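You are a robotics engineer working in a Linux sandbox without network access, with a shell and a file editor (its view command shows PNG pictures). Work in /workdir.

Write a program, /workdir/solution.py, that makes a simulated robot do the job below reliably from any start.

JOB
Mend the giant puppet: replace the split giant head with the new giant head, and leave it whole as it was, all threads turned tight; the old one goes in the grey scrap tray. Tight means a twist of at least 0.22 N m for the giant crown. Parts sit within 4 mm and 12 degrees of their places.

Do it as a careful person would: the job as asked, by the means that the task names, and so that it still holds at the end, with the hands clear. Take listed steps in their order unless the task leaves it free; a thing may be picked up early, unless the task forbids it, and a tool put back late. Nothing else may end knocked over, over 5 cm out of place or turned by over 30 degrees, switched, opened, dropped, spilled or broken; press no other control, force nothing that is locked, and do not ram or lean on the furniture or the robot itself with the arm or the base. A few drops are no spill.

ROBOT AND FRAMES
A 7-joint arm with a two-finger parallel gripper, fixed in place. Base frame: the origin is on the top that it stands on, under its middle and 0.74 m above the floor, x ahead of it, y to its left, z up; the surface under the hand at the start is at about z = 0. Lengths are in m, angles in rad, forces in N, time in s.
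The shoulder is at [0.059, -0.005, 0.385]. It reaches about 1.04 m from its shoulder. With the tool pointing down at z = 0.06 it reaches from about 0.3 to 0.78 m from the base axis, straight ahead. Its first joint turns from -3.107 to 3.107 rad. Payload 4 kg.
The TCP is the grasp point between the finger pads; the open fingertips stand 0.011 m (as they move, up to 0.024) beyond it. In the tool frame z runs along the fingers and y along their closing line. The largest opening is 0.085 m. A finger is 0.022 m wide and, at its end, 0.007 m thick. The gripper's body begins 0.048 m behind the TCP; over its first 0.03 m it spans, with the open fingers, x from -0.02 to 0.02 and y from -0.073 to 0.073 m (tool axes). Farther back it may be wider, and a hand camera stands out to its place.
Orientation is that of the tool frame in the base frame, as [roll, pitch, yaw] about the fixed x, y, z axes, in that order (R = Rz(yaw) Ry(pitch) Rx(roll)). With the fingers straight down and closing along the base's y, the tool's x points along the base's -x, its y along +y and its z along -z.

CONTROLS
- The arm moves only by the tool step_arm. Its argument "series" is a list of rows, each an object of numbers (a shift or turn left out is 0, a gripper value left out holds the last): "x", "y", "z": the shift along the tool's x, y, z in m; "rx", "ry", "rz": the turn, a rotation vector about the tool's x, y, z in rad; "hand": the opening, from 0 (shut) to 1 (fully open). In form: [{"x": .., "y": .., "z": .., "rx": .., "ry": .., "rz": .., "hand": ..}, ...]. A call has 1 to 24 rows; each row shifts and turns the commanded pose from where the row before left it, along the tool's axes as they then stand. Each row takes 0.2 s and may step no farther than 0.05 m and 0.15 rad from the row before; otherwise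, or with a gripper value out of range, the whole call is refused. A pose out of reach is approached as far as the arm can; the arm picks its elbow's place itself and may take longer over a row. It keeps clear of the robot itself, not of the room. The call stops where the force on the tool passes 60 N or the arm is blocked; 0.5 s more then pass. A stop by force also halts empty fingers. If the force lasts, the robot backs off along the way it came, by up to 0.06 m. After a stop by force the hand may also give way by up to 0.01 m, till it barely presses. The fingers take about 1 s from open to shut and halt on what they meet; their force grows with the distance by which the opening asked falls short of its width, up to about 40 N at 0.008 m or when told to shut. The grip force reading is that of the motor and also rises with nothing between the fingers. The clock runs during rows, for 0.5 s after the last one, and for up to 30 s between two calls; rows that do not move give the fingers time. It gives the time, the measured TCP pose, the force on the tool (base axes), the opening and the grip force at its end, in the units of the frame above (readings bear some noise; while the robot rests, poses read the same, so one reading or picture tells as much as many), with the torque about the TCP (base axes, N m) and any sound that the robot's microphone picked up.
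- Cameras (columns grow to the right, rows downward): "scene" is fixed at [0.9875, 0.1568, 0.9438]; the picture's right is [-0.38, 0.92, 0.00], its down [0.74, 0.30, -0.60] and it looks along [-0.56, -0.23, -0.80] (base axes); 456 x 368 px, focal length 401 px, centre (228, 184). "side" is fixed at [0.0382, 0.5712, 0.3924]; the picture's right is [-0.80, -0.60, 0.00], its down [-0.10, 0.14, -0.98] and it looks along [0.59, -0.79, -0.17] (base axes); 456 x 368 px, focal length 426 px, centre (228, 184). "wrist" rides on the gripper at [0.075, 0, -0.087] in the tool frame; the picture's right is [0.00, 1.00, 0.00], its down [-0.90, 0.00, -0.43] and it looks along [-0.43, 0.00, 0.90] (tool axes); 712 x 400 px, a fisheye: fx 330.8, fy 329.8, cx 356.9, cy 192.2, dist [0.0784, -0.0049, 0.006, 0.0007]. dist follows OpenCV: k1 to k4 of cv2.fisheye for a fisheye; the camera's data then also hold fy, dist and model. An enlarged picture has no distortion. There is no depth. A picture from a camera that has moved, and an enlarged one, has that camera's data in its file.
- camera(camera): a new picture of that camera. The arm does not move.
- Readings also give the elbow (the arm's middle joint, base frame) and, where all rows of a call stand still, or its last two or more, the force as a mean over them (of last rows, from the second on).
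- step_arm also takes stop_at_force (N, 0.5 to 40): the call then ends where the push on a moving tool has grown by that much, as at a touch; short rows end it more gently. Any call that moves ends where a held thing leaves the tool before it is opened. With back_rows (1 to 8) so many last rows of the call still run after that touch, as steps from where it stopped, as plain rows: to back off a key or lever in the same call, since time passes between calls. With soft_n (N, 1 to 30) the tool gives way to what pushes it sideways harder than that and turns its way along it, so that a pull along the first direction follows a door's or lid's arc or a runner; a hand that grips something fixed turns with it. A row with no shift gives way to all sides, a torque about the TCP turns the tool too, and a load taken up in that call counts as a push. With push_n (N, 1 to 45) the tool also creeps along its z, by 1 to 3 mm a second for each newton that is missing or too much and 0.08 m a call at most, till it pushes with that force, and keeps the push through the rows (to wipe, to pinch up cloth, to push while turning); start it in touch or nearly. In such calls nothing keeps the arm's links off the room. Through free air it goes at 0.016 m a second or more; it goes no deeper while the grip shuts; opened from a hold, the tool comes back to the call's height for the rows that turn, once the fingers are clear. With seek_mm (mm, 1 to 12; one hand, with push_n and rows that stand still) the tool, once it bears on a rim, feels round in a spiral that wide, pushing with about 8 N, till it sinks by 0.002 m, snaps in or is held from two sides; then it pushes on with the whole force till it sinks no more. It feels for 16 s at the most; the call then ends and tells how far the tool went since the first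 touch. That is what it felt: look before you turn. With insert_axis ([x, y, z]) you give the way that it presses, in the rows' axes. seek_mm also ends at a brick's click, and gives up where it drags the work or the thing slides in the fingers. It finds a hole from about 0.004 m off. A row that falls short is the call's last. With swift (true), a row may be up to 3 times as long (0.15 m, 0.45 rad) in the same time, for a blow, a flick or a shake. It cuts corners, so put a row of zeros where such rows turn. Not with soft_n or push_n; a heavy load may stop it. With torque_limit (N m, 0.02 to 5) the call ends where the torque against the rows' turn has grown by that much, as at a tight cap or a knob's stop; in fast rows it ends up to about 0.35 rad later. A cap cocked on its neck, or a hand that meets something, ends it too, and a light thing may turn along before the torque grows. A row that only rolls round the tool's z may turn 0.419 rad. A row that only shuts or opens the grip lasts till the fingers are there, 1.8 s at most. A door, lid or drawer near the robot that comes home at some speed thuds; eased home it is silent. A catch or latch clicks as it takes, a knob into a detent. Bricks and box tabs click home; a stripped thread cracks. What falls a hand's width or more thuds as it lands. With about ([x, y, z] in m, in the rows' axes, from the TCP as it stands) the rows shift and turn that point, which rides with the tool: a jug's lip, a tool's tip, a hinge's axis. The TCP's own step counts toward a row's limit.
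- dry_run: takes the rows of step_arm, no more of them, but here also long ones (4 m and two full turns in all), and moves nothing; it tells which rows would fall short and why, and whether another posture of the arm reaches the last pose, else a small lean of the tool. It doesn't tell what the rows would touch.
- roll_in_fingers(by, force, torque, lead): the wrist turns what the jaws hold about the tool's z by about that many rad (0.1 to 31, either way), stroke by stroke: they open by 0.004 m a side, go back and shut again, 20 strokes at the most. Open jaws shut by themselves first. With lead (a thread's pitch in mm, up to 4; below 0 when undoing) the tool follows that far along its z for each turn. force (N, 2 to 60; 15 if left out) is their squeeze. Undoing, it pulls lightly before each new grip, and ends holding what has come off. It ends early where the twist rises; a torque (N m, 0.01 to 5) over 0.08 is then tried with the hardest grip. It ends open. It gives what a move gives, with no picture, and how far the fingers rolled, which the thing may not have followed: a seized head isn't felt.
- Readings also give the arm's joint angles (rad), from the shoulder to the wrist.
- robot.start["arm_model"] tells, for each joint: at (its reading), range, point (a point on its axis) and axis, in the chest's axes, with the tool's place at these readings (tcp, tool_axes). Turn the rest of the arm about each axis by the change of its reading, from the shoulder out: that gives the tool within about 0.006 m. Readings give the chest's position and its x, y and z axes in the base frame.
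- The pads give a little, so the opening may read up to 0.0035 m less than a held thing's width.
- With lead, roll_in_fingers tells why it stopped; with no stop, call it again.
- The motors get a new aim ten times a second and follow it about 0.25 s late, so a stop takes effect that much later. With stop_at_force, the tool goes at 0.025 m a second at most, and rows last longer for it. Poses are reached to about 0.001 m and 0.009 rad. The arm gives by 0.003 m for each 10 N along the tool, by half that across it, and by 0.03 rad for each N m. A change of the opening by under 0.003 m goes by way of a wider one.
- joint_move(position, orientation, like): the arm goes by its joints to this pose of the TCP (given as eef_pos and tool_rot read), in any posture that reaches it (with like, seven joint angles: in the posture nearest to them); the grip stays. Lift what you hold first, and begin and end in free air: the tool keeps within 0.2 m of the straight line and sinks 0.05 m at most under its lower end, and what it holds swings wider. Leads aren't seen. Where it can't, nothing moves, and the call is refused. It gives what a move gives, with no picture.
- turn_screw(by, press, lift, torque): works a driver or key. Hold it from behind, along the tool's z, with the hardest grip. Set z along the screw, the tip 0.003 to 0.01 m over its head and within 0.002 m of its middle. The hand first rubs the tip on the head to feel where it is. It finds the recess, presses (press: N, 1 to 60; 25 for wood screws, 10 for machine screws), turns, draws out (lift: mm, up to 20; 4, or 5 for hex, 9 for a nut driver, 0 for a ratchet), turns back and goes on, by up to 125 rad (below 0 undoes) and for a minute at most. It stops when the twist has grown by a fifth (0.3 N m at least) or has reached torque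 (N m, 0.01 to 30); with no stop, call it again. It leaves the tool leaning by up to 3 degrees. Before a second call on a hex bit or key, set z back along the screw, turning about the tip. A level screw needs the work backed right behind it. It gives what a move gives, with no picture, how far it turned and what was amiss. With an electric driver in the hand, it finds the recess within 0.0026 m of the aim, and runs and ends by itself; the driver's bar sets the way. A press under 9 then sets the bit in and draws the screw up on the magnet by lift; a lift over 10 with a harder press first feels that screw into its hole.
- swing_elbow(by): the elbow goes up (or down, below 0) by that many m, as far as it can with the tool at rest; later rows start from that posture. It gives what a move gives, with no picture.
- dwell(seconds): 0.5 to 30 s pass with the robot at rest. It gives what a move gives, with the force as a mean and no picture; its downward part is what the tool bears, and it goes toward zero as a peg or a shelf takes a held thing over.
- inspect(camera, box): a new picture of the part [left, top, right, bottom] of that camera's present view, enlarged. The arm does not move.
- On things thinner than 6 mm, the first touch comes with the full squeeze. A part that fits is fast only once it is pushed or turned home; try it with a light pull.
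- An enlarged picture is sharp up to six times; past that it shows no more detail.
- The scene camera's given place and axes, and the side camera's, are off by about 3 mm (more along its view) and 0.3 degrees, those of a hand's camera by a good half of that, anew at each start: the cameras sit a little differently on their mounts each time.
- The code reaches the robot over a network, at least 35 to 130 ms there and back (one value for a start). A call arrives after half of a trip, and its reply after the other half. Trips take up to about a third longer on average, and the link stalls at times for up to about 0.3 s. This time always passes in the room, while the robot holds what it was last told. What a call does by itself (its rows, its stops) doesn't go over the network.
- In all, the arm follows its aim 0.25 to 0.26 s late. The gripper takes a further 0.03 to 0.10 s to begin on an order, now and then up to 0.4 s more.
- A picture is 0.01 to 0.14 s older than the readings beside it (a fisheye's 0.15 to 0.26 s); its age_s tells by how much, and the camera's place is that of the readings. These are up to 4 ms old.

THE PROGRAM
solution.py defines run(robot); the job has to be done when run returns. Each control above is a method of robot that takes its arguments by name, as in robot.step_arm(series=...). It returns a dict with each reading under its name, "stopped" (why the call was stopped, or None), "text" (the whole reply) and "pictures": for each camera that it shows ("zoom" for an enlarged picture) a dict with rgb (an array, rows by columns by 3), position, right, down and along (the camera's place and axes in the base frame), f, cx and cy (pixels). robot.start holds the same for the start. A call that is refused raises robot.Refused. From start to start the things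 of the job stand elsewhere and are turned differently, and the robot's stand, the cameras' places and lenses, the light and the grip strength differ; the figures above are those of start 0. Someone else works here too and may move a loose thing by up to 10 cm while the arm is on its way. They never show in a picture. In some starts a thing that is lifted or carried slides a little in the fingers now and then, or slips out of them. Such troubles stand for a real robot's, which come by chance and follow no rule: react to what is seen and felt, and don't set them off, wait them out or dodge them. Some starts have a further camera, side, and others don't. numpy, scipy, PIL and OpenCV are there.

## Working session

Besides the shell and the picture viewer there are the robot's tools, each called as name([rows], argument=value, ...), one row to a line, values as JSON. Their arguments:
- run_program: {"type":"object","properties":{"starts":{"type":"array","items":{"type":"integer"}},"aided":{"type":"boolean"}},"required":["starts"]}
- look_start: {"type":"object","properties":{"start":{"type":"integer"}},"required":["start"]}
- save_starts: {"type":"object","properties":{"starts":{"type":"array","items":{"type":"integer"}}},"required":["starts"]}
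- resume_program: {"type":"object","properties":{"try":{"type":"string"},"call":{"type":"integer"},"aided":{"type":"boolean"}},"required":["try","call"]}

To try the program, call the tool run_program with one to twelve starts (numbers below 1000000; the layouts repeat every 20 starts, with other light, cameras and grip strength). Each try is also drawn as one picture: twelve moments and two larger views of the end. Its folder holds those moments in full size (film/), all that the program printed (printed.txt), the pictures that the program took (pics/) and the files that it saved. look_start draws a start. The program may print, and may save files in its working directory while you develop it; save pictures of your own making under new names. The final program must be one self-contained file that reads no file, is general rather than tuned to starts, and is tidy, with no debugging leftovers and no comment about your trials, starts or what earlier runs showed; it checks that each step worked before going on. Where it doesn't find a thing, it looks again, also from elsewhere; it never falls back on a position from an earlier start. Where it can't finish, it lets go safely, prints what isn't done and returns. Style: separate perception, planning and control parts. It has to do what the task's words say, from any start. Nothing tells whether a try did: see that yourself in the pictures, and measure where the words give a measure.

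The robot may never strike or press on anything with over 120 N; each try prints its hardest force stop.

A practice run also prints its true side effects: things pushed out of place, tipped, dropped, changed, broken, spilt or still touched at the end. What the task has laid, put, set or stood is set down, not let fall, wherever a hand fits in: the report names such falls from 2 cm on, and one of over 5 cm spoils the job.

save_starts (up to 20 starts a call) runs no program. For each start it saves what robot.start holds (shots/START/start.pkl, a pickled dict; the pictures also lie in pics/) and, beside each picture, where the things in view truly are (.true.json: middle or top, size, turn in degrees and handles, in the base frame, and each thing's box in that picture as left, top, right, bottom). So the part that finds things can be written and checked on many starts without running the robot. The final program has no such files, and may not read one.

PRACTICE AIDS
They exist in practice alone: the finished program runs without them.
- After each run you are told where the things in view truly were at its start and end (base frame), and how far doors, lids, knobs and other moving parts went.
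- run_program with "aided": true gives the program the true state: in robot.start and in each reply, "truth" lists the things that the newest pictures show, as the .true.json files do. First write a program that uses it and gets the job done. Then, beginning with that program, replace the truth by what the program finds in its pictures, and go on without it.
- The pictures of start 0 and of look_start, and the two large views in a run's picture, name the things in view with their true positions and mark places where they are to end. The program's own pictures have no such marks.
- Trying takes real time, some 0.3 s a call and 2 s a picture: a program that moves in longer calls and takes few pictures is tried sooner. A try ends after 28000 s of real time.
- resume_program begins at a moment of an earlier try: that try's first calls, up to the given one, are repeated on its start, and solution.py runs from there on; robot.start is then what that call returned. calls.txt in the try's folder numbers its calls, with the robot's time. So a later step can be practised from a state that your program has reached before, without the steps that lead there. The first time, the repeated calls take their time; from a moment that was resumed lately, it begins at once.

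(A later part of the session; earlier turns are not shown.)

```bash
cd /workdir/runs; for s in 30 36 37 39; do echo == $s; grep -v "LOW EL" 020_start$s/log.txt | grep -B9 "PRINT Trying again: it slipped" | cut -c1-210; done; sed -n '/DEVDROP new head \[ 162/,/could not be gripped/p' 020_start35/log.txt | cut -c1-200
```

```text
== 30
   > unscrew() #29 t=42
     - check_hold(crown)  [ 492.6 -218.1  194.5] tilt 1 err [-0.1 -0.5  0.5] truetilt 1 q 0.93 0.50 cpu 1.1
   > lift(crown) #136 t=193
     - check_hold(crown)  [ 492.2 -218.   203. ] tilt 2 err [-0.5 -0.6 -1. ] truetilt 1 q 0.93 0.50 cpu 1.0
   < lift(crown)  [ 492.2 -218.   203. ] tilt 2 err [-0.5 -0.6 -1. ] truetilt 1  cpu 1.1
   > set_aside(crown) #140 t=197
     - place(crown) -> [500. -60.   0.] tilt 0.00 [ 492.2 -218.   203. ] tilt 2 err [-0.5 -0.6 -1. ] truetilt 1  cpu 0.1
      #142 [0.4933, -0.2176, 0.2281] F [-0.2, 0.2, 0.1] T 0.05 w 0.0433 out of reach, approached as far as the arm can: row 1
      #143 [0.5028, -0.0902, 0.0947] F [-0.3, -0.3, -0.5] T -0.03 w 0.0 heard: thud | stopped in row 24: the held thing left the tool
PRINT Trying again: it slipped out of the fingers.
--
     - observe(crown) True [656.   -1.2  23.5] tilt 102 err [ 0.2 -1.6 -0.6] truetilt 104 q 0.79 0.98 cpu 1.9
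     - choose(crown) None [656.   -1.2  23.5] tilt 102 err [ 0.2 -1.6 -0.6] truetilt 104  cpu 0.3
     - choose(crown) twist 1.53 lean 0.90 open 0.068 -> [620.  20.   0.] tilt 0.00 [656.   -1.2  23.5] tilt 102 err [ 0.2 -1.6 -0.6] truetilt 104  cpu 4.3
   < grasp(crown)  [656.   -1.2  23.5] tilt 102 err [-0.8 -1.6  0.4] truetilt 104  cpu 14.1
   > lift(crown) #346 t=527
     - check_hold(crown)  [656.7  -0.6  35.4] tilt 102 err [-0.2 -0.9 -0.7] truetilt 104 q 0.84 0.96 cpu 1.3
   < lift(crown)  [656.7  -0.6  35.4] tilt 102 err [-0.2 -0.9 -0.7] truetilt 104  cpu 1.3
    #351 [0.6546, -0.0263, 0.0397] F [0.6, -0.8, -0.6] T 0.03 w 0.0426 out of reach, approached as far as the arm can: row 1
    #355 [0.6211, 0.0097, 0.0524] F [-0.1, -1.1, -0.1] T -0.03 w 0.0003 stopped in row 8: the held thing left the tool
PRINT Trying again: it slipped out of the fingers.
== 36
     - choose(new head) twist -1.23 lean 0.30 open 0.078 -> [ 387.2 -182.1  112. ] tilt 0.00 [ 197.9 -198.4   -0.1] tilt 0 err [-1.6  1.2 -0.1] truetilt 0 dyaw 0  cpu 0.2
     - observe(new head) True [ 199.4 -200.1   -0.1] tilt 0 err [-0.1 -0.5 -0.1] truetilt 0 dyaw 0 q 0.94 0.97 cpu 4.6
     - choose(new head) twist -1.23 lean 0.30 open 0.078 -> [ 387.2 -182.1  112. ] tilt 0.00 [ 199.4 -200.1   -0.1] tilt 0 err [-0.1 -0.5 -0.1] truetilt 0 dyaw 0  cpu 0.2
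   < grasp(new head)  [ 199.4 -200.1   -0.1] tilt 0 err [-1.1 -0.5 -0.1] truetilt 0 dyaw 0  cpu 5.9
   > lift(new head) #325 t=500
     - check_hold(new head)  [ 200.2 -200.4   11.8] tilt 0 err [-0.2 -0.6 -0.2] truetilt 0 dyaw 0 q 0.89 0.97 cpu 1.9
   < lift(new head)  [ 200.2 -200.4   11.8] tilt 0 err [-0.2 -0.6 -0.2] truetilt 0 dyaw 0  cpu 1.9
   > slide_down_post(new head) #329 t=502
      #330 [0.2078, -0.2022, 0.2057] F [0.2, 0.4, -0.2] T -0.01 w 0.0 stopped in row 10: the held thing left the tool
PRINT Trying again: it slipped out of the fingers.
--
     - choose(crown) twist 1.03 lean 0.00 open 0.068 -> [453.8 155.7  28.9] tilt 2.14 [456.6 -37.   30.6] tilt 123 err [1.  0.2 0.6] truetilt 123  cpu 1.5
     - observe(crown) True [456.5 -37.3  30.8] tilt 123 err [ 1.  -0.1  0.8] truetilt 123 q 0.99 0.96 cpu 1.7
     - choose(crown) None [456.5 -37.3  30.8] tilt 123 err [ 1.  -0.1  0.8] truetilt 123  cpu 0.2
     - choose(crown) twist 1.03 lean 0.00 open 0.068 -> [453.8 155.6  29. ] tilt 2.14 [456.5 -37.3  30.8] tilt 123 err [ 1.  -0.1  0.8] truetilt 123  cpu 1.3
   < grasp(crown)  [456.5 -37.3  30.8] tilt 123 err [-0.  -0.1  1.8] truetilt 123  cpu 10.9
   > lift(crown) #730 t=1138
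     - check_hold(crown)  [455.2 -38.9  40.5] tilt 137 err [ 0.7  1.7 -5.1] truetilt 123 q 1.00 0.90 cpu 1.3
   < lift(crown)  [455.2 -38.9  40.5] tilt 137 err [ 0.7  1.7 -5.1] truetilt 123  cpu 1.3
    #736 [0.4581, 0.1405, 0.2594] F [0.2, -0.3, -0.2] T 0.0 w 0.0002 heard: thud | stopped in row 3: the held thing left the tool
PRINT Trying again: it slipped out of the fingers.
== 37
     - choose(new head) twist 1.62 lean 0.45 open 0.078 -> [381.3  98.5   0. ] tilt 0.00 [389.4 113.8  18. ] tilt 84 err [-0.8  0.8  0.9] truetilt 84  cpu 2.1
     - observe(new head) True [389.6 113.3  17.9] tilt 84 err [-0.6  0.3  0.8] truetilt 84 q 0.92 0.98 cpu 3.8
     - choose(new head) None [389.6 113.3  17.9] tilt 84 err [-0.6  0.3  0.8] truetilt 84  cpu 0.2
     - choose(new head) twist 1.63 lean 0.45 open 0.078 -> [381.3  98.5   0. ] tilt 0.00 [389.6 113.3  17.9] tilt 84 err [-0.6  0.3  0.8] truetilt 84  cpu 1.9
   < grasp(new head)  [389.6 113.3  17.9] tilt 84 err [ 0.4 -0.7 -0.2] truetilt 84  cpu 10.6
   > lift(new head) #537 t=860
     - check_hold(new head)  [388.8 113.8  29.7] tilt 84 err [ 0.3 -0.2  0.1] truetilt 84 q 0.93 0.95 cpu 1.8
   < lift(new head)  [388.8 113.8  29.7] tilt 84 err [ 0.3 -0.2  0.1] truetilt 84  cpu 1.8
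    #542 [0.4034, 0.0469, 0.0402] F [-0.3, 0.2, -0.4] T 0.02 w 0.0521 out of reach, approached as far as the arm can: row 1
PRINT Trying again: it slipped out of the fingers.
--
     - choose(new head) twist 0.98 lean 0.30 open 0.078 -> [380.2 138.    0. ] tilt 0.00 [421.7 109.5  17.7] tilt 84 err [-1.7  1.2  0.3] truetilt 84  cpu 2.9
     - observe(new head) True [423.1 108.5  17.9] tilt 84 err [-0.2  0.3  0.8] truetilt 84 q 0.93 0.98 cpu 4.5
     - choose(new head) None [423.1 108.5  17.9] tilt 84 err [-0.2  0.3  0.8] truetilt 84  cpu 0.2
     - choose(new head) twist 0.98 lean 0.30 open 0.078 -> [380.2 138.    0. ] tilt 0.00 [423.1 108.5  17.9] tilt 84 err [-0.2  0.3  0.8] truetilt 84  cpu 3.3
   < grasp(new head)  [423.1 108.5  17.9] tilt 84 err [-1.2 -0.7  0.8] truetilt 83  cpu 13.5
   > lift(new head) #585 t=962
     - check_hold(new head)  [422.6 110.3  30.4] tilt 84 err [-0.2 -0.2  0.2] truetilt 83 q 0.94 0.98 cpu 1.8
   < lift(new head)  [422.6 110.3  30.4] tilt 84 err [-0.2 -0.2  0.2] truetilt 83  cpu 1.8
    #591 [0.395, 0.0822, 0.0742] F [0.5, 0.0, 0.0] T -0.02 w 0.0001 stopped in row 6: the held thing left the tool
PRINT Trying again: it slipped out of the fingers.
== 39
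     - choose(new head) twist 1.30 lean 0.00 open 0.078 -> [ 386.9 -252.8  112. ] tilt 0.00 [  61.6 -340.6   -0.4] tilt 0 err [-1.5  0.5 -0.4] truetilt 0 dyaw 0  cpu 0.3
     - observe(new head) True [  62.6 -340.5   -0.4] tilt 0 err [-0.5  0.5 -0.4] truetilt 0 dyaw 0 q 0.93 0.99 cpu 4.2
     - choose(new head) twist 1.30 lean 0.00 open 0.078 -> [ 386.9 -252.8  112. ] tilt 0.00 [  62.6 -340.5   -0.4] tilt 0 err [-0.5  0.5 -0.4] truetilt 0 dyaw 0  cpu 0.3
   < grasp(new head)  [  62.6 -340.5   -0.4] tilt 0 err [-0.5 -0.5 -0.4] truetilt 0 dyaw 0  cpu 5.6
   > lift(new head) #316 t=477
     - check_hold(new head)  [  60.7 -340.1   12.2] tilt 1 err [-1.  -0.1  0.2] truetilt 0 dyaw 0 q 0.78 0.98 cpu 1.7
   < lift(new head)  [  60.7 -340.1   12.2] tilt 1 err [-1.  -0.1  0.2] truetilt 0 dyaw 0  cpu 1.7
   > slide_down_post(new head) #320 t=479
      #321 [0.1593, -0.3497, 0.2343] F [-0.4, -0.2, 1.0] T -0.02 w 0.0 heard: thud | stopped in row 20: the held thing left the tool
PRINT Trying again: it slipped out of the fingers.
--
     - choose(new head) twist 0.29 lean 0.00 open 0.078 -> [ 194.6 -328.2   18.1] tilt 1.47 [ 179.5 -270.4   17.7] tilt 84 err [-0.2 -0.   0.5] truetilt 84  cpu 0.4
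     - observe(new head) True [ 179.7 -270.2   17.8] tilt 84 err [-0.   0.1  0.6] truetilt 84 q 0.79 0.98 cpu 4.5
     - choose(new head) None [ 179.7 -270.2   17.8] tilt 84 err [-0.   0.1  0.6] truetilt 84  cpu 0.1
     - choose(new head) twist 0.30 lean 0.00 open 0.078 -> [ 194.7 -328.3   17.9] tilt 1.46 [ 179.7 -270.2   17.8] tilt 84 err [-0.   0.1  0.6] truetilt 84  cpu 0.5
   < grasp(new head)  [ 179.7 -270.2   17.8] tilt 84 err [-0.   0.1 -0.4] truetilt 84  cpu 8.1
   > lift(new head) #409 t=640
     - check_hold(new head)  [ 179.4 -268.8   29.3] tilt 82 err [-0.7  0.3 -0.1] truetilt 84 q 0.76 0.96 cpu 1.6
   < lift(new head)  [ 179.4 -268.8   29.3] tilt 82 err [-0.7  0.3 -0.1] truetilt 84  cpu 1.6
    #414 [0.228, -0.3131, 0.1003] F [0.2, -0.7, 0.0] T 0.02 w 0.0 stopped in row 4: the held thing left the tool
PRINT Trying again: it slipped out of the fingers.
--
     - choose(crown) twist 1.42 lean 0.00 open 0.068 -> [417.5  76.5  29.1] tilt 2.15 [434.9 -75.2  30.6] tilt 123 err [-0.4  0.1  0.4] truetilt 123  cpu 1.5
     - observe(crown) True [435.  -75.   30.6] tilt 123 err [-0.3  0.3  0.4] truetilt 123 q 0.96 0.96 cpu 1.8
     - choose(crown) None [435.  -75.   30.6] tilt 123 err [-0.3  0.3  0.4] truetilt 123  cpu 0.2
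     - choose(crown) twist 1.42 lean 0.00 open 0.068 -> [417.5  76.5  29.1] tilt 2.15 [435.  -75.   30.6] tilt 123 err [-0.3  0.3  0.4] truetilt 123  cpu 1.4
   < grasp(crown)  [435.  -75.   30.6] tilt 123 err [0.7 0.3 1.4] truetilt 123  cpu 30.7
   > lift(crown) #747 t=1153
     - check_hold(crown)  [434.2 -77.4  40.5] tilt 137 err [ 1.3  1.4 -5.1] truetilt 123 q 0.98 0.91 cpu 1.1
   < lift(crown)  [434.2 -77.4  40.5] tilt 137 err [ 1.3  1.4 -5.1] truetilt 123  cpu 1.1
    #752 [0.4317, -0.0096, 0.1432] F [-0.5, 0.5, 0.1] T -0.02 w 0.0 stopped in row 12: the held thing left the tool
PRINT Trying again: it slipped out of the fingers.
DEVDROP new head [ 162.  -333.   123.8]
      #371 [0.1622, -0.3334, 0.1842] F [-0.4, -0.4, -0.7] T 0.03 w 0.0689 heard: thud
PRINT Trying again: dev drop.
 > recover(new head) #372 t=516
   - look_on_post(new head) False pose None q 0.87 0.88 cpu 0.8
   > overview(split head,new head) #379 t=527
     - observe(split head) True [ 415.1 -567.9   19.7] tilt 84 err [ 1.   0.  -1.7] truetilt 84 q 0.67 1.00 cpu 4.8
     - observe(new head) True [196.9 -19.4  16. ] tilt 84 err [-0.4  2.  -1.2] truetilt 84 q 0.88 0.97 cpu 4.5
   < overview(split head,new head)  [ 415.1 -567.9   19.7] tilt 84 err [ 1.   0.  -1.7] truetilt 84 [196.9 -19.4  16. ] tilt 84 err [-0.4  2.  -1.2] truetilt 84  cpu 22.0
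 < recover(new head)  [196.9 -19.4  16. ] tilt 84 err [-0.4  2.  -1.2] truetilt 84  cpu 22.9
 > mount_new_head() #391 t=554
   > overview(new head) #391 t=554
     - observe(new head) True [196.9 -19.5  15.8] tilt 84 err [-0.4  1.9 -1.3] truetilt 84 q 0.88 0.97 cpu 4.8
   < overview(new head)  [196.9 -19.5  15.8] tilt 84 err [-0.4  1.9 -1.3] truetilt 84  cpu 19.6
   > grasp(new head) #400 t=582
     - choose(new head) None [196.9 -19.5  15.8] tilt 84 err [-0.4  1.9 -1.3] truetilt 84  cpu 0.1
     - choose(new head) twist -0.75 lean 0.90 open 0.078 -> [ 420.7 -181.9    0. ] tilt 0.00 [196.9 -19.5  15.8] tilt 84 err [-0.4  1.9 -1.3] truetilt 84  cpu 1.2
     - observe(new head) True [195.8 -17.8  15.2] tilt 83 err [-1.4  3.6 -1.7] truetilt 84 q 0.81 0.94 cpu 3.4
     - choose(new head) None [195.8 -17.8  15.2] tilt 83 err [-1.4  3.6 -1.7] truetilt 84  cpu 0.1
     - choose(new head) None [195.8 -17.8  15.2] tilt 83 err [-1.4  3.6 -1.7] truetilt 84  cpu 0.1
     - choose_drag(new head) twist -1.20 lean 0.60 open 0.070 -> [211.4  40.1  15.2] tilt 1.46 [195.8 -17.8  15.2] tilt 83 err [-1.4  3.6 -1.7] truetilt 84  cpu 1.0
     - observe(new head) True [196.6 -21.8  17.6] tilt 84 err [-0.6 -0.4  0.5] truetilt 84 q 0.81 0.94 cpu 4.1
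     - choose(new head) None [196.6 -21.8  17.6] tilt 84 err [-0.6 -0.4  0.5] truetilt 84  cpu 0.1
     - choose(new head) twist -0.74 lean 0.90 open 0.078 -> [ 420.7 -181.9    0. ] tilt 0.00 [196.6 -21.8  17.6] tilt 84 err [-0.6 -0.4  0.5] truetilt 84  cpu 1.3
     - observe(new head) True [195.6 -17.8  15.2] tilt 83 err [-1.7  3.6 -1.7] truetilt 84 q 0.77 0.94 cpu 3.9
     - choose(new head) None [195.6 -17.8  15.2] tilt 83 err [-1.7  3.6 -1.7] truetilt 84  cpu 0.1
     - choose(new head) None [195.6 -17.8  15.2] tilt 83 err [-1.7  3.6 -1.7] truetilt 84  cpu 0.1
     - choose_drag(new head) twist -1.20 lean 0.60 open 0.070 -> [216.3  59.5  15.2] tilt 1.46 [195.6 -17.8  15.2] tilt 83 err [-1.7  3.6 -1.7] truetilt 84  cpu 0.7
     - observe(new head) True [196.1 -21.8  17.6] tilt 84 err [-1.  -0.4  0.5] truetilt 84 q 0.82 0.95 cpu 3.9
     - choose(new head) None [196.1 -21.8  17.6] tilt 84 err [-1.  -0.4  0.5] truetilt 84  cpu 0.1
     - choose(new head) twist -0.74 lean 0.90 open 0.078 -> [ 420.7 -181.9    0. ] tilt 0.00 [196.1 -21.8  17.6] tilt 84 err [-1.  -0.4  0.5] truetilt 84  cpu 1.4
     - observe(new head) True [195.9 -17.9  15.5] tilt 84 err [-1.3  3.5 -1.5] truetilt 84 q 0.75 0.94 cpu 3.7
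     - choose(new head) None [195.9 -17.9  15.5] tilt 84 err [-1.3  3.5 -1.5] truetilt 84  cpu 0.1
     - choose(new head) None [195.9 -17.9  15.5] tilt 84 err [-1.3  3.5 -1.5] truetilt 84  cpu 0.1
     - choose_drag(new head) twist -1.20 lean 0.60 open 0.070 -> [211.4  40.1  15.5] tilt 1.46 [195.9 -17.9  15.5] tilt 84 err [-1.3  3.5 -1.5] truetilt 84  cpu 0.9
     - observe(new head) True [196.5 -22.   17.7] tilt 84 err [-0.8 -0.5  0.6] truetilt 84 q 0.82 0.95 cpu 3.7
     - choose(new head) None [196.5 -22.   17.7] tilt 84 err [-0.8 -0.5  0.6] truetilt 84  cpu 0.1
     - choose(new head) twist -0.74 lean 0.90 open 0.078 -> [ 420.7 -181.9    0. ] tilt 0.00 [196.5 -22.   17.7] tilt 84 err [-0.8 -0.5  0.6] truetilt 84  cpu 1.4
     - observe(new head) True [195.8 -18.1  15.1] tilt 83 err [-1.4  3.3 -1.7] truetilt 84 q 0.77 0.94 cpu 3.6
     - choose(new head) None [195.8 -18.1  15.1] tilt 83 err [-1.4  3.3 -1.7] truetilt 84  cpu 0.1
     - choose(new head) twist -0.76 lean 0.90 open 0.078 -> [ 420.7 -181.9    0. ] tilt 0.00 [195.8 -18.1  15.1] tilt 83 err [-1.4  3.3 -1.7] truetilt 84  cpu 1.3
     - observe(new head) True [195.6 -17.9  15.4] tilt 83 err [-1.7  3.5 -1.5] truetilt 84 q 0.76 0.93 cpu 3.4
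PRINT Trying again: the new head could not be gripped.
```

```bash
cd /workdir; ls; wc -l dev/main.py; sed -n 1,420p dev/main.py
```

```text
dev
pics
runs
shots
solution.py
start0
1650 dev/main.py
"""Mend the giant puppet: crown off, split head into the tray, new head on, crown screwed tight.

Perception fits painted shape models to pictures of the wrist camera. Planning chooses grips,
places and paths over a height map of the table. Control turns base-frame poses into arm calls.
The job at the end strings them together and checks every step.
"""
from collections import namedtuple
from contextlib import suppress
from functools import lru_cache
from itertools import islice, product, takewhile

import cv2
import numpy as np
from scipy.spatial.transform import Rotation


class Mishap(Exception):
    """A step went wrong and is worth another try."""


class Impossible(Exception):
    """A step can't be done as things stand."""


# ======================================================================================
# Geometry
# ======================================================================================

MM = 0.001
UP = np.array([0.0, 0.0, 1.0])


def norm(v):
    return np.linalg.norm(v, axis=-1)


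def wrap(angle):
    return (angle + np.pi) % (2 * np.pi) - np.pi


def level(angle):
    return np.array([np.cos(angle), np.sin(angle), 0.0])


def bearing(v):
    return np.arctan2(v[1], v[0])


def turn(rotvec):
    return Rotation.from_rotvec(rotvec).as_matrix()


def rotvec(R):
    return Rotation.from_matrix(R).as_rotvec()


class Pose:
    """A rigid placement. Call it to map points; multiply two to chain them."""

    def __init__(self, p, R=np.eye(3)):
        self.p, self.R = np.array(p, float), R

    def __call__(self, points):
        return np.asarray(points) @ self.R.T + self.p

    def __mul__(self, other):
        return Pose(self(other.p), self.R @ other.R)

    def inverse(self):
        return Pose(-self.p @ self.R, self.R.T)

    def raised(self, dz):
        return Pose(self.p + dz * UP, self.R)

    def backed(self, distance):
        return Pose(self.p - distance * self.R[:, 2], self.R)

    def turned(self, vector, about):
        R = turn(vector)
        return Pose(about + R @ (self.p - about), R @ self.R)

    @property
    def tilt(self):
        return np.arccos(np.clip(self.R[2, 2], -1, 1))


def hand_pose(p, yaw, lean=0.0):
    """Fingers down, the camera toward yaw; a positive lean points the fingers that way too."""
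    return Pose(p, turn(yaw * UP) @ np.diag([1.0, -1.0, -1.0]) @ turn([0, lean, 0]))


def hand_yaw(hand):
    return np.arctan2(hand.R[0, 1], -hand.R[1, 1])


UPPER_ARM, FOREARM, WRIST = 0.421, 0.314, 0.3095    # shoulder to elbow to wrist joint to TCP
Posture = namedtuple('Posture', 'reach elbow bend sway')


def posture(hand, shoulder):
    """With the elbow up: the wrist's reach, the elbow's height, and the hand's angles off the forearm, down and aside."""
    wrist, z = hand.p - WRIST * hand.R[:, 2] - shoulder, hand.R[:, 2]
    reach, out = norm(wrist), level(bearing(wrist))
    corner = np.arccos(np.clip((FOREARM ** 2 + reach ** 2 - UPPER_ARM ** 2) / (2 * FOREARM * reach), -1, 1))
    pitch = np.arctan2(wrist[2], wrist @ out) - corner
    return Posture(reach, shoulder[2] + wrist[2] - FOREARM * np.sin(pitch),
                   wrap(pitch - np.arctan2(z[2], z @ out)), np.arcsin(np.clip(out[0] * z[1] - out[1] * z[0], -1, 1)))


# ======================================================================================
# Perception: models of the things (mm; z along their axis, x toward the nose)
# ======================================================================================

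TABLE, GOLD, RED, BLACK, GREEN, WHITE, BROWN, BLUE, GREY, BORE, NOTHING = range(11)

# Heights on the puppet (m): where head and crown sit, and the tips of the post and its stud.
HEAD_SEAT, CROWN_SEAT, POST_TOP, THREAD_START, STUD_TOP = 0.112, 0.184, 0.180, 0.188, 0.198
PLATE_TOP, TRAY_FLOOR = 0.019, 0.004
PITCH = 0.001


def lathe(step, profile, flutes=0, depth=0.0):
    """Rows of (point, normal, paint) on a turned surface; profile holds (radius, z, paint)."""
    pieces = []
    for (r0, z0, _), (r1, z1, paint) in zip(profile, profile[1:]):
        length = np.hypot(r1 - r0, z1 - z0)
        count = int(length / step) + 1
        grid = np.meshgrid((np.arange(count) + 0.5) / count, np.arange(0, 2 * np.pi, step / max(r0, r1)))
        t, a = (g.ravel() for g in grid)
        r = (r0 + (r1 - r0) * t) * (1 - depth * (1 - abs(np.sin(flutes * a / 2))))
        out, up, one = (z1 - z0) / length, (r0 - r1) / length, np.ones_like(a)
        pieces.append(np.c_[r * np.cos(a), r * np.sin(a), z0 + (z1 - z0) * t,
                            out * np.cos(a), out * np.sin(a), up * one, paint * one])
    return np.vstack(pieces)


def egg(step, centre, radii, paint, pitch=0.0):
    count = int(14 * max(radii) * np.median(radii) / step ** 2) + 8
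    z = 1 - (2 * np.arange(count) + 1) / count
    a = np.arange(count) * np.pi * (3 - 5 ** 0.5)
    ball = np.c_[np.sqrt(1 - z * z) * np.cos(a), np.sqrt(1 - z * z) * np.sin(a), z]
    R, normals = turn([0, np.radians(pitch), 0]), ball / radii
    return np.c_[(ball * radii) @ R.T + centre, (normals / norm(normals)[:, None]) @ R.T, np.full(count, paint)]


def block(step, corner, opposite, paint=NOTHING):
    low, high = np.minimum(corner, opposite), np.maximum(corner, opposite)
    faces = []
    for axis in range(3):
        for side, place in ((-1, low[axis]), (1, high[axis])):
            ticks = [np.linspace(a, b, int((b - a) / step) + 2) for a, b in zip(low, high)]
            ticks[axis] = [place]
            points = np.stack(np.meshgrid(*ticks), -1).reshape(-1, 3)
            faces.append(np.c_[points, np.tile(np.r_[side * np.eye(3)[axis], paint], (len(points), 1))])
    return np.vstack(faces)


def head_surface(step):
    ring = lathe(step / 1.06, [(20.3, 57.5, GOLD), (23.1, 60, GOLD), (23.1, 61.9, GREEN), (25.8, 68.3, GOLD),
                               (24.4, 72, GOLD), (0, 72, GOLD)], flutes=16, depth=0.05)
    ring[:, :2] *= 1.055, 0.95
    parts = [ring,
             lathe(step, [(0, 0, RED), (13.6, 0, RED), (12.9, 11, RED), (13.4, 22, RED)]),  # neck
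             egg(step, (0.1, 0, 43.1), (24.1, 21, 27.5), RED),                              # face
             egg(step, (8.8, 0, 27.5), (14.2, 13.5, 11.2), RED),                            # chin
             egg(step, (-7.2, 0, 44.2), (22.1, 21.4, 24.3), BLACK),                         # hair
             egg(step, (26.5, 0, 44.2), (11.5, 4.9, 4.4), RED, pitch=52),                   # nose
             egg(step, (31.9, 0, 37.8), (5.5, 5.6, 5.7), RED),
             egg(step, (21.5, 0, 27.3), (3.5, 10, 3.5), BLACK),                             # mouth
             egg(step, (24.8, 0, 27), (2, 9, 1.8), WHITE)]
    for side in (-1, 1):
        parts += [egg(step, (-3.3, 22 * side, 46.8), (7.3, 3.3, 12.2), GOLD),               # ear
                  egg(step, (18, 9.2 * side, 45.2), (5.7, 6.2, 5.7), BLACK),                # eye
                  egg(step, (21.5, 9.8 * side, 45.2), (3, 4.2, 4), WHITE)]
    outside = np.vstack(parts)
    bore = block(step, (-6, -6, 0), (6, 6, 72), BORE) * [1, 1, 1, -1, -1, -1, 1]
    return np.vstack([outside[abs(outside[:, :2]).max(1) > 6], bore[bore[:, 5] == 0]])


def crown_surface(step):
    return lathe(step, [(3, 8, BORE), (3, 0, BORE), (20.5, 0, GOLD), (21, 5.3, GOLD), (21, 8.3, GREEN),
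                        (21.7, 12.9, GOLD), (17.8, 15.9, GOLD), (17.6, 18, GOLD), (18.5, 24.2, BLACK),
                        (16.5, 28.1, BLACK), (10.5, 35.3, GOLD), (6, 39, GOLD), (6.6, 43.2, GOLD),
                        (3, 47.3, GOLD), (0, 48, GOLD)])


def body_surface(step):
    parts = [block(step, (-51.6, -61.5, 0), (51.6, 61.5, 19), BROWN),
             lathe(step, [(37, 19, BLUE), (31, 35, BLUE), (24, 55, BLUE), (24, 60, GOLD), (25, 88, BLACK),
                          (19, 102, BLACK), (20, 105, GOLD), (12, 112, GOLD), (0, 112, GOLD)]),
             block(step, (-6, -6, 112), (6, 6, 179), TABLE),
             lathe(step, [(3, 179, GOLD), (3, 198, GOLD), (0, 198, GOLD)])]
    for side in (-1, 1):
        parts += [block(step, (-11, 62 * side, 0), (11, 82 * side, 5), WHITE),
                  egg(step, (0, 38 * side, 86), (9, 17, 10), RED)]
    return np.vstack(parts)


def puppet_surface(step):
    head, crown = head_surface(step), crown_surface(step)
    head[:, 2] += HEAD_SEAT / MM
    crown[:, 2] += CROWN_SEAT / MM
    return np.vstack([body_surface(step), head, crown])


def tray_surface(step):
    parts = [block(step, (-85, -70, 0), (85, 70, 4), GREY)]
    for side in (-1, 1):
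        parts += [block(step, (-85, 63 * side, 0), (85, 70 * side, 35), GREY),
                  block(step, (78 * side, -70, 0), (85 * side, 70, 35), GREY)]
    return np.vstack(parts)


class Shape:
    """A painted surface, a ball that holds it, its telling paints and the ways it can rest."""

    def __init__(self, surface, centre, radius, paints, rests):
        self.surface, self.paints = surface, list(paints)
        self.centre, self.radius = np.array(centre) * MM, radius * MM
        self.rests = [Rotation.from_euler('ZYZ', [yaw, tilt, spin], degrees=True).as_matrix()
                      for tilt, yaws, spins in rests for yaw in yaws for spin in spins]

    @lru_cache(None)
    def cloud(self, grade):
        """Points, normals and paints, about 2 ** (grade / 2) mm apart."""
        rows = self.surface(2 ** (grade / 2))
        return (rows[:, :3] * MM).astype(np.float32), rows[:, 3:6].astype(np.float32), rows[:, 6].astype(np.uint8)

    @property
    def points(self):
        return self.cloud(3)[0]

    def resting(self, R, place, floor):
        """The pose with these axes whose centre is over place and whose lowest point is on floor."""
        return Pose(np.r_[place[:2] - (R @ self.centre)[:2], floor - (self.points @ R[2]).min()], R)


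ROUND = range(0, 360, 15)
HEAD = Shape(head_surface, (2, 0, 38), 44, (GOLD, RED), [(0, ROUND, [0]), (180, ROUND, [0]), (85, ROUND, ROUND[::2])])
CROWN = Shape(crown_surface, (0, 0, 20), 31, (GOLD,), [(0, [0], [0]), (104, ROUND, [0]), (123, ROUND, [0])])
BODY = Shape(body_surface, (0, 0, 70), 130, (BROWN,), [])
PUPPET = Shape(puppet_surface, (0, 0, 90), 145, (BROWN,), [(0, ROUND, [0])])
TRAY = Shape(tray_surface, (0, 0, 17), 112, (GREY,), [(0, range(0, 180, 10), [0])])


@lru_cache(None)
def gripper_blocks(opening):
    """Point sets in the tool frame that enclose palm and fingers at an opening (whole mm)."""
    half, tip = opening / 2, 25 - 14 * (opening / 85) ** 3
    corners = [((-20, -45, -110), (20, 45, -56))]
    for side in (-1, 1):
        corners += [((-11.5, side * half, tip - 40), (11.5, side * (half + 9), tip)),
                    ((-9, side * (half + 4), tip - 45), (9, side * (half + 16), tip - 5)),
                    ((-18, side * (half + 3), tip - 110), (18, side * (half + 29), tip - 40))]
    return [block(9, *pair)[:, :3] * MM for pair in corners]


@lru_cache(None)
def hand_points(opening):
    """Points on the whole hand with its camera and wrist, in the tool frame."""
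    housing = [block(14, (36, -18, -125), (97, 18, -84)), block(14, (36, -46, -172), (80, 46, -144)),
               block(14, (-56, -18, -126), (-30, 18, -85)),
               lathe(14, [(40, -104, NOTHING), (40, -220, NOTHING), (50, -270, NOTHING), (55, -360, NOTHING)])]
    return np.vstack(gripper_blocks(opening) + [np.vstack(housing)[:, :3] * MM])


# ======================================================================================
# Perception: pictures
# ======================================================================================

# Mean and spread of each paint's redness, blueness and lightness, relative to the table.
TONES = np.array([[(0.00, 0.00, -0.15), (0.025, 0.05, 0.40)],
                  [(0.00, -0.34, -0.40), (0.04, 0.13, 0.55)],
                  [(0.70, 0.30, -1.00), (0.20, 0.16, 0.45)],
                  [(0.02, 0.30, -1.25), (0.05, 0.18, 0.30)],
                  [(-0.35, 0.00, -0.55), (0.14, 0.20, 0.50)],
                  [(0.00, 0.43, 0.05), (0.045, 0.10, 0.40)],
                  [(0.20, 0.24, -0.93), (0.04, 0.07, 0.30)],
                  [(-0.12, 0.75, -0.55), (0.12, 0.22, 0.45)],
                  [(-0.105, 0.40, -0.40), (0.03, 0.06, 0.40)],
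                  [(0.05, -0.45, -1.45), (0.09, 0.40, 0.40)]], np.float32)

# How far a pixel of the first look also speaks for the second paint (shade, glints, patterns).
LOOKALIKES = {(BORE, GOLD): 0.5, (BORE, BLACK): 0.5, (BLACK, BORE): 0.7, (RED, BORE): 0.4, (GOLD, BORE): 0.4,
              (WHITE, BLUE): 0.7, (BLUE, GREY): 0.5, (WHITE, GREY): 0.2, (BROWN, RED): 0.3}


def tones(rgb):
    r, g, b = np.moveaxis(np.log(np.asarray(rgb, np.float32) + 6), -1, 0)
    return np.stack([r - g + 0.28 * (b - g), b - g, g], -1)


def paint_odds(tone):
    """For each pixel, how likely each paint is."""
    misfit = (((tone[..., None, :] - TONES[:, 0]) / TONES[:, 1]) ** 2).sum(-1)
    likelihood = (1 + misfit / 8) ** -5.5 / TONES[:, 1].prod(1) ** 0.7
    share = np.eye(NOTHING, dtype=np.float32)
    for pair, amount in LOOKALIKES.items():
        share[pair] = amount
    return likelihood / likelihood.sum(-1, keepdims=True) @ share


def table_tone(rgb, earlier=None):
    """The tone of the wooden top. Its hue stays as in an earlier picture; the exposure doesn't."""
    tone = tones(cv2.resize(rgb, None, fx=0.25, fy=0.25, interpolation=cv2.INTER_AREA)).reshape(-1, 3)
    guess = np.median(tone[tone[:, 1] < np.percentile(tone[:, 1], 30)], 0) if earlier is None else earlier
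    wood = np.median(tone[np.argsort(norm((tone - guess)[:, :2]))[:len(tone) // 6]], 0)
    return wood if earlier is None else np.float32([*earlier[:2], wood[2]])


class Picture:
    """Pixels and their camera, pinhole or fisheye."""

    def __init__(self, data, shift):
        self.rgb = data['rgb'].astype(np.float32)
        self.size = np.array(self.rgb.shape[1::-1])
        self.pose = Pose(data['position'] + shift, np.column_stack([data['right'], data['down'], data['along']]))
        self.f = np.array([data['f'], data.get('fy', data['f'])])
        self.centre = np.array([data['cx'], data['cy']]) - 0.5
        self.lens = [*data['dist'][::-1], 1] if data.get('model') == 'fisheye' else None

    def project(self, points):
        q = (points - self.pose.p) @ self.pose.R
        if self.lens is None:
            return self.centre + self.f * q[..., :2] / np.maximum(q[..., 2:], 1e-6)
        r = np.maximum(norm(q[..., :2]), 1e-9)
        angle = np.arctan2(r, q[..., 2])
        return self.centre + self.f * q[..., :2] * (angle * np.polyval(self.lens, angle ** 2) / r)[..., None]

    def ray(self, pixel):
        q = (np.asarray(pixel, float) - self.centre) / self.f
        if self.lens is not None:
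            angle = r = max(norm(q), 1e-9)
            for _ in range(8):
                angle = r / np.polyval(self.lens, angle ** 2)
            q = q * np.tan(angle) / r
        return self.pose.R @ np.r_[q, 1]

    def sample(self, points, f):
        """Colours toward a grid of points as a camera of focal length f would see them."""
        pixels = self.project(points).astype(np.float32)
        rgb = cv2.GaussianBlur(self.rgb, (0, 0), 0.4 * self.f[0] / f) if self.f[0] > 1.3 * f else self.rgb
        inside = ((pixels >= 0) & (pixels <= self.size - 1)).all(-1)
        return cv2.remap(rgb, pixels, None, cv2.INTER_LINEAR, borderMode=cv2.BORDER_REPLICATE), inside

    def silhouette(self, points, margin=0.0):
        """The mask of the convex outline of some points, widened by a margin (m)."""
        mask = np.zeros(self.rgb.shape[:2], np.uint8)
        points = points[(points - self.pose.p) @ self.pose.R[:, 2] > 0]
        if len(points):
            hull = cv2.convexHull(np.rint(self.project(points)).astype(np.int32))
            cv2.fillConvexPoly(mask, hull, 1)
            cv2.polylines(mask, [hull], True, 1, 1 + int(2 * margin * self.f[0] / norm(points - self.pose.p).mean()))
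        return mask > 0

    def read(self, mask, points, outside):
        """The values of a mask where the points show."""
        pixels = self.project(points).astype(np.float32)
        return cv2.remap(mask.astype(np.uint8), pixels, None, cv2.INTER_NEAREST, borderValue=outside)


class Shot:
    """A wide picture, perhaps an enlarged part of it, the table's tone and the pixels that are hidden."""

    def __init__(self, wide, table, hidden, zoom=None):
        self.wide, self.table, self.hidden, self.zoom = wide, table, hidden, zoom
        self.odds = paint_odds(tones(cv2.GaussianBlur(wide.rgb, (0, 0), 0.8)) - table)


class Window:
    """A square pinhole view of the space around a point, cut from a shot."""

    def __init__(self, shot, target, radius, size):
        eye = shot.wide.pose
        distance = norm(target - eye.p)
        along = (target - eye.p) / distance
        right = np.cross(eye.R[:, 1], along)
        right /= norm(right)
        self.pose = Pose(eye.p, np.column_stack([right, np.cross(along, right), along]))
        self.size, self.pixel = size, 2 * radius / size
        self.f, self.middle = distance / self.pixel, (size - 1) / 2
        points = self.lift(np.dstack(np.meshgrid(range(size), range(size))), 1.0)
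        self.rgb, inside = shot.wide.sample(points, self.f)
        self.valid = inside & (shot.wide.read(shot.hidden, points, 1) == 0)
        if shot.zoom:
            rgb, inside = shot.zoom.sample(points, self.f)
            if inside.any():
                self.rgb[inside] = rgb[inside] * self.rgb[inside].mean() / rgb[inside].mean()
        self.tone = tones(self.rgb) - shot.table
        self.odds = paint_odds(self.tone)

    def project(self, points):
        q = (points - self.pose.p) @ self.pose.R
        return self.middle + self.f * q[..., :2] / q[..., 2:]

    def lift(self, pixels, depth):
        flat = (pixels - self.middle) / self.f
        return self.pose(np.concatenate([flat, np.ones_like(flat[..., :1])], -1) * depth)

    def render(self, shape, pose):
        """The paint and the depth that each pixel would show."""
        points, normals, paints = shape.cloud(int(np.floor(2 * np.log2(0.71 * self.pixel / MM))))
        seen = self.pose.inverse() * pose
        facing = np.flatnonzero(np.einsum('ij,ij->i', normals, seen.inverse().p.astype(np.float32) - points) > 0)
        q = points[facing] @ seen.R.T.astype(np.float32) + seen.p.astype(np.float32)
        u, v = np.rint(self.middle + self.f * q[:, :2] / np.maximum(q[:, 2:], 1e-3)).astype(np.int64).T
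        inside = (u >= 0) & (u < self.size) & (v >= 0) & (v < self.size) & (q[:, 2] > 0)
        nearest = np.full(self.size ** 2, 900000 * 16 + NOTHING)
        np.minimum.at(nearest, (v * self.size + u)[inside], ((q[:, 2] * 1e5).astype(np.int64) * 16 + paints[facing])[inside])
        depth, paint = np.divmod(nearest.reshape(self.size, self.size), 16)
        return paint.astype(np.uint8), depth * 1e-5

    def borders(self, shape, pose):
        """Where the model's paints meet: rows of point, outward picture normal, paint within, paint without."""
        paint, depth = self.render(shape, pose)
        paint = cv2.medianBlur(paint, 3)
        rows = [np.zeros((0, 7))]
        for k in np.unique(paint[paint != NOTHING]):
            region = (paint == k).astype(np.float32)
            soft = cv2.GaussianBlur(region, (0, 0), 1.3)
```

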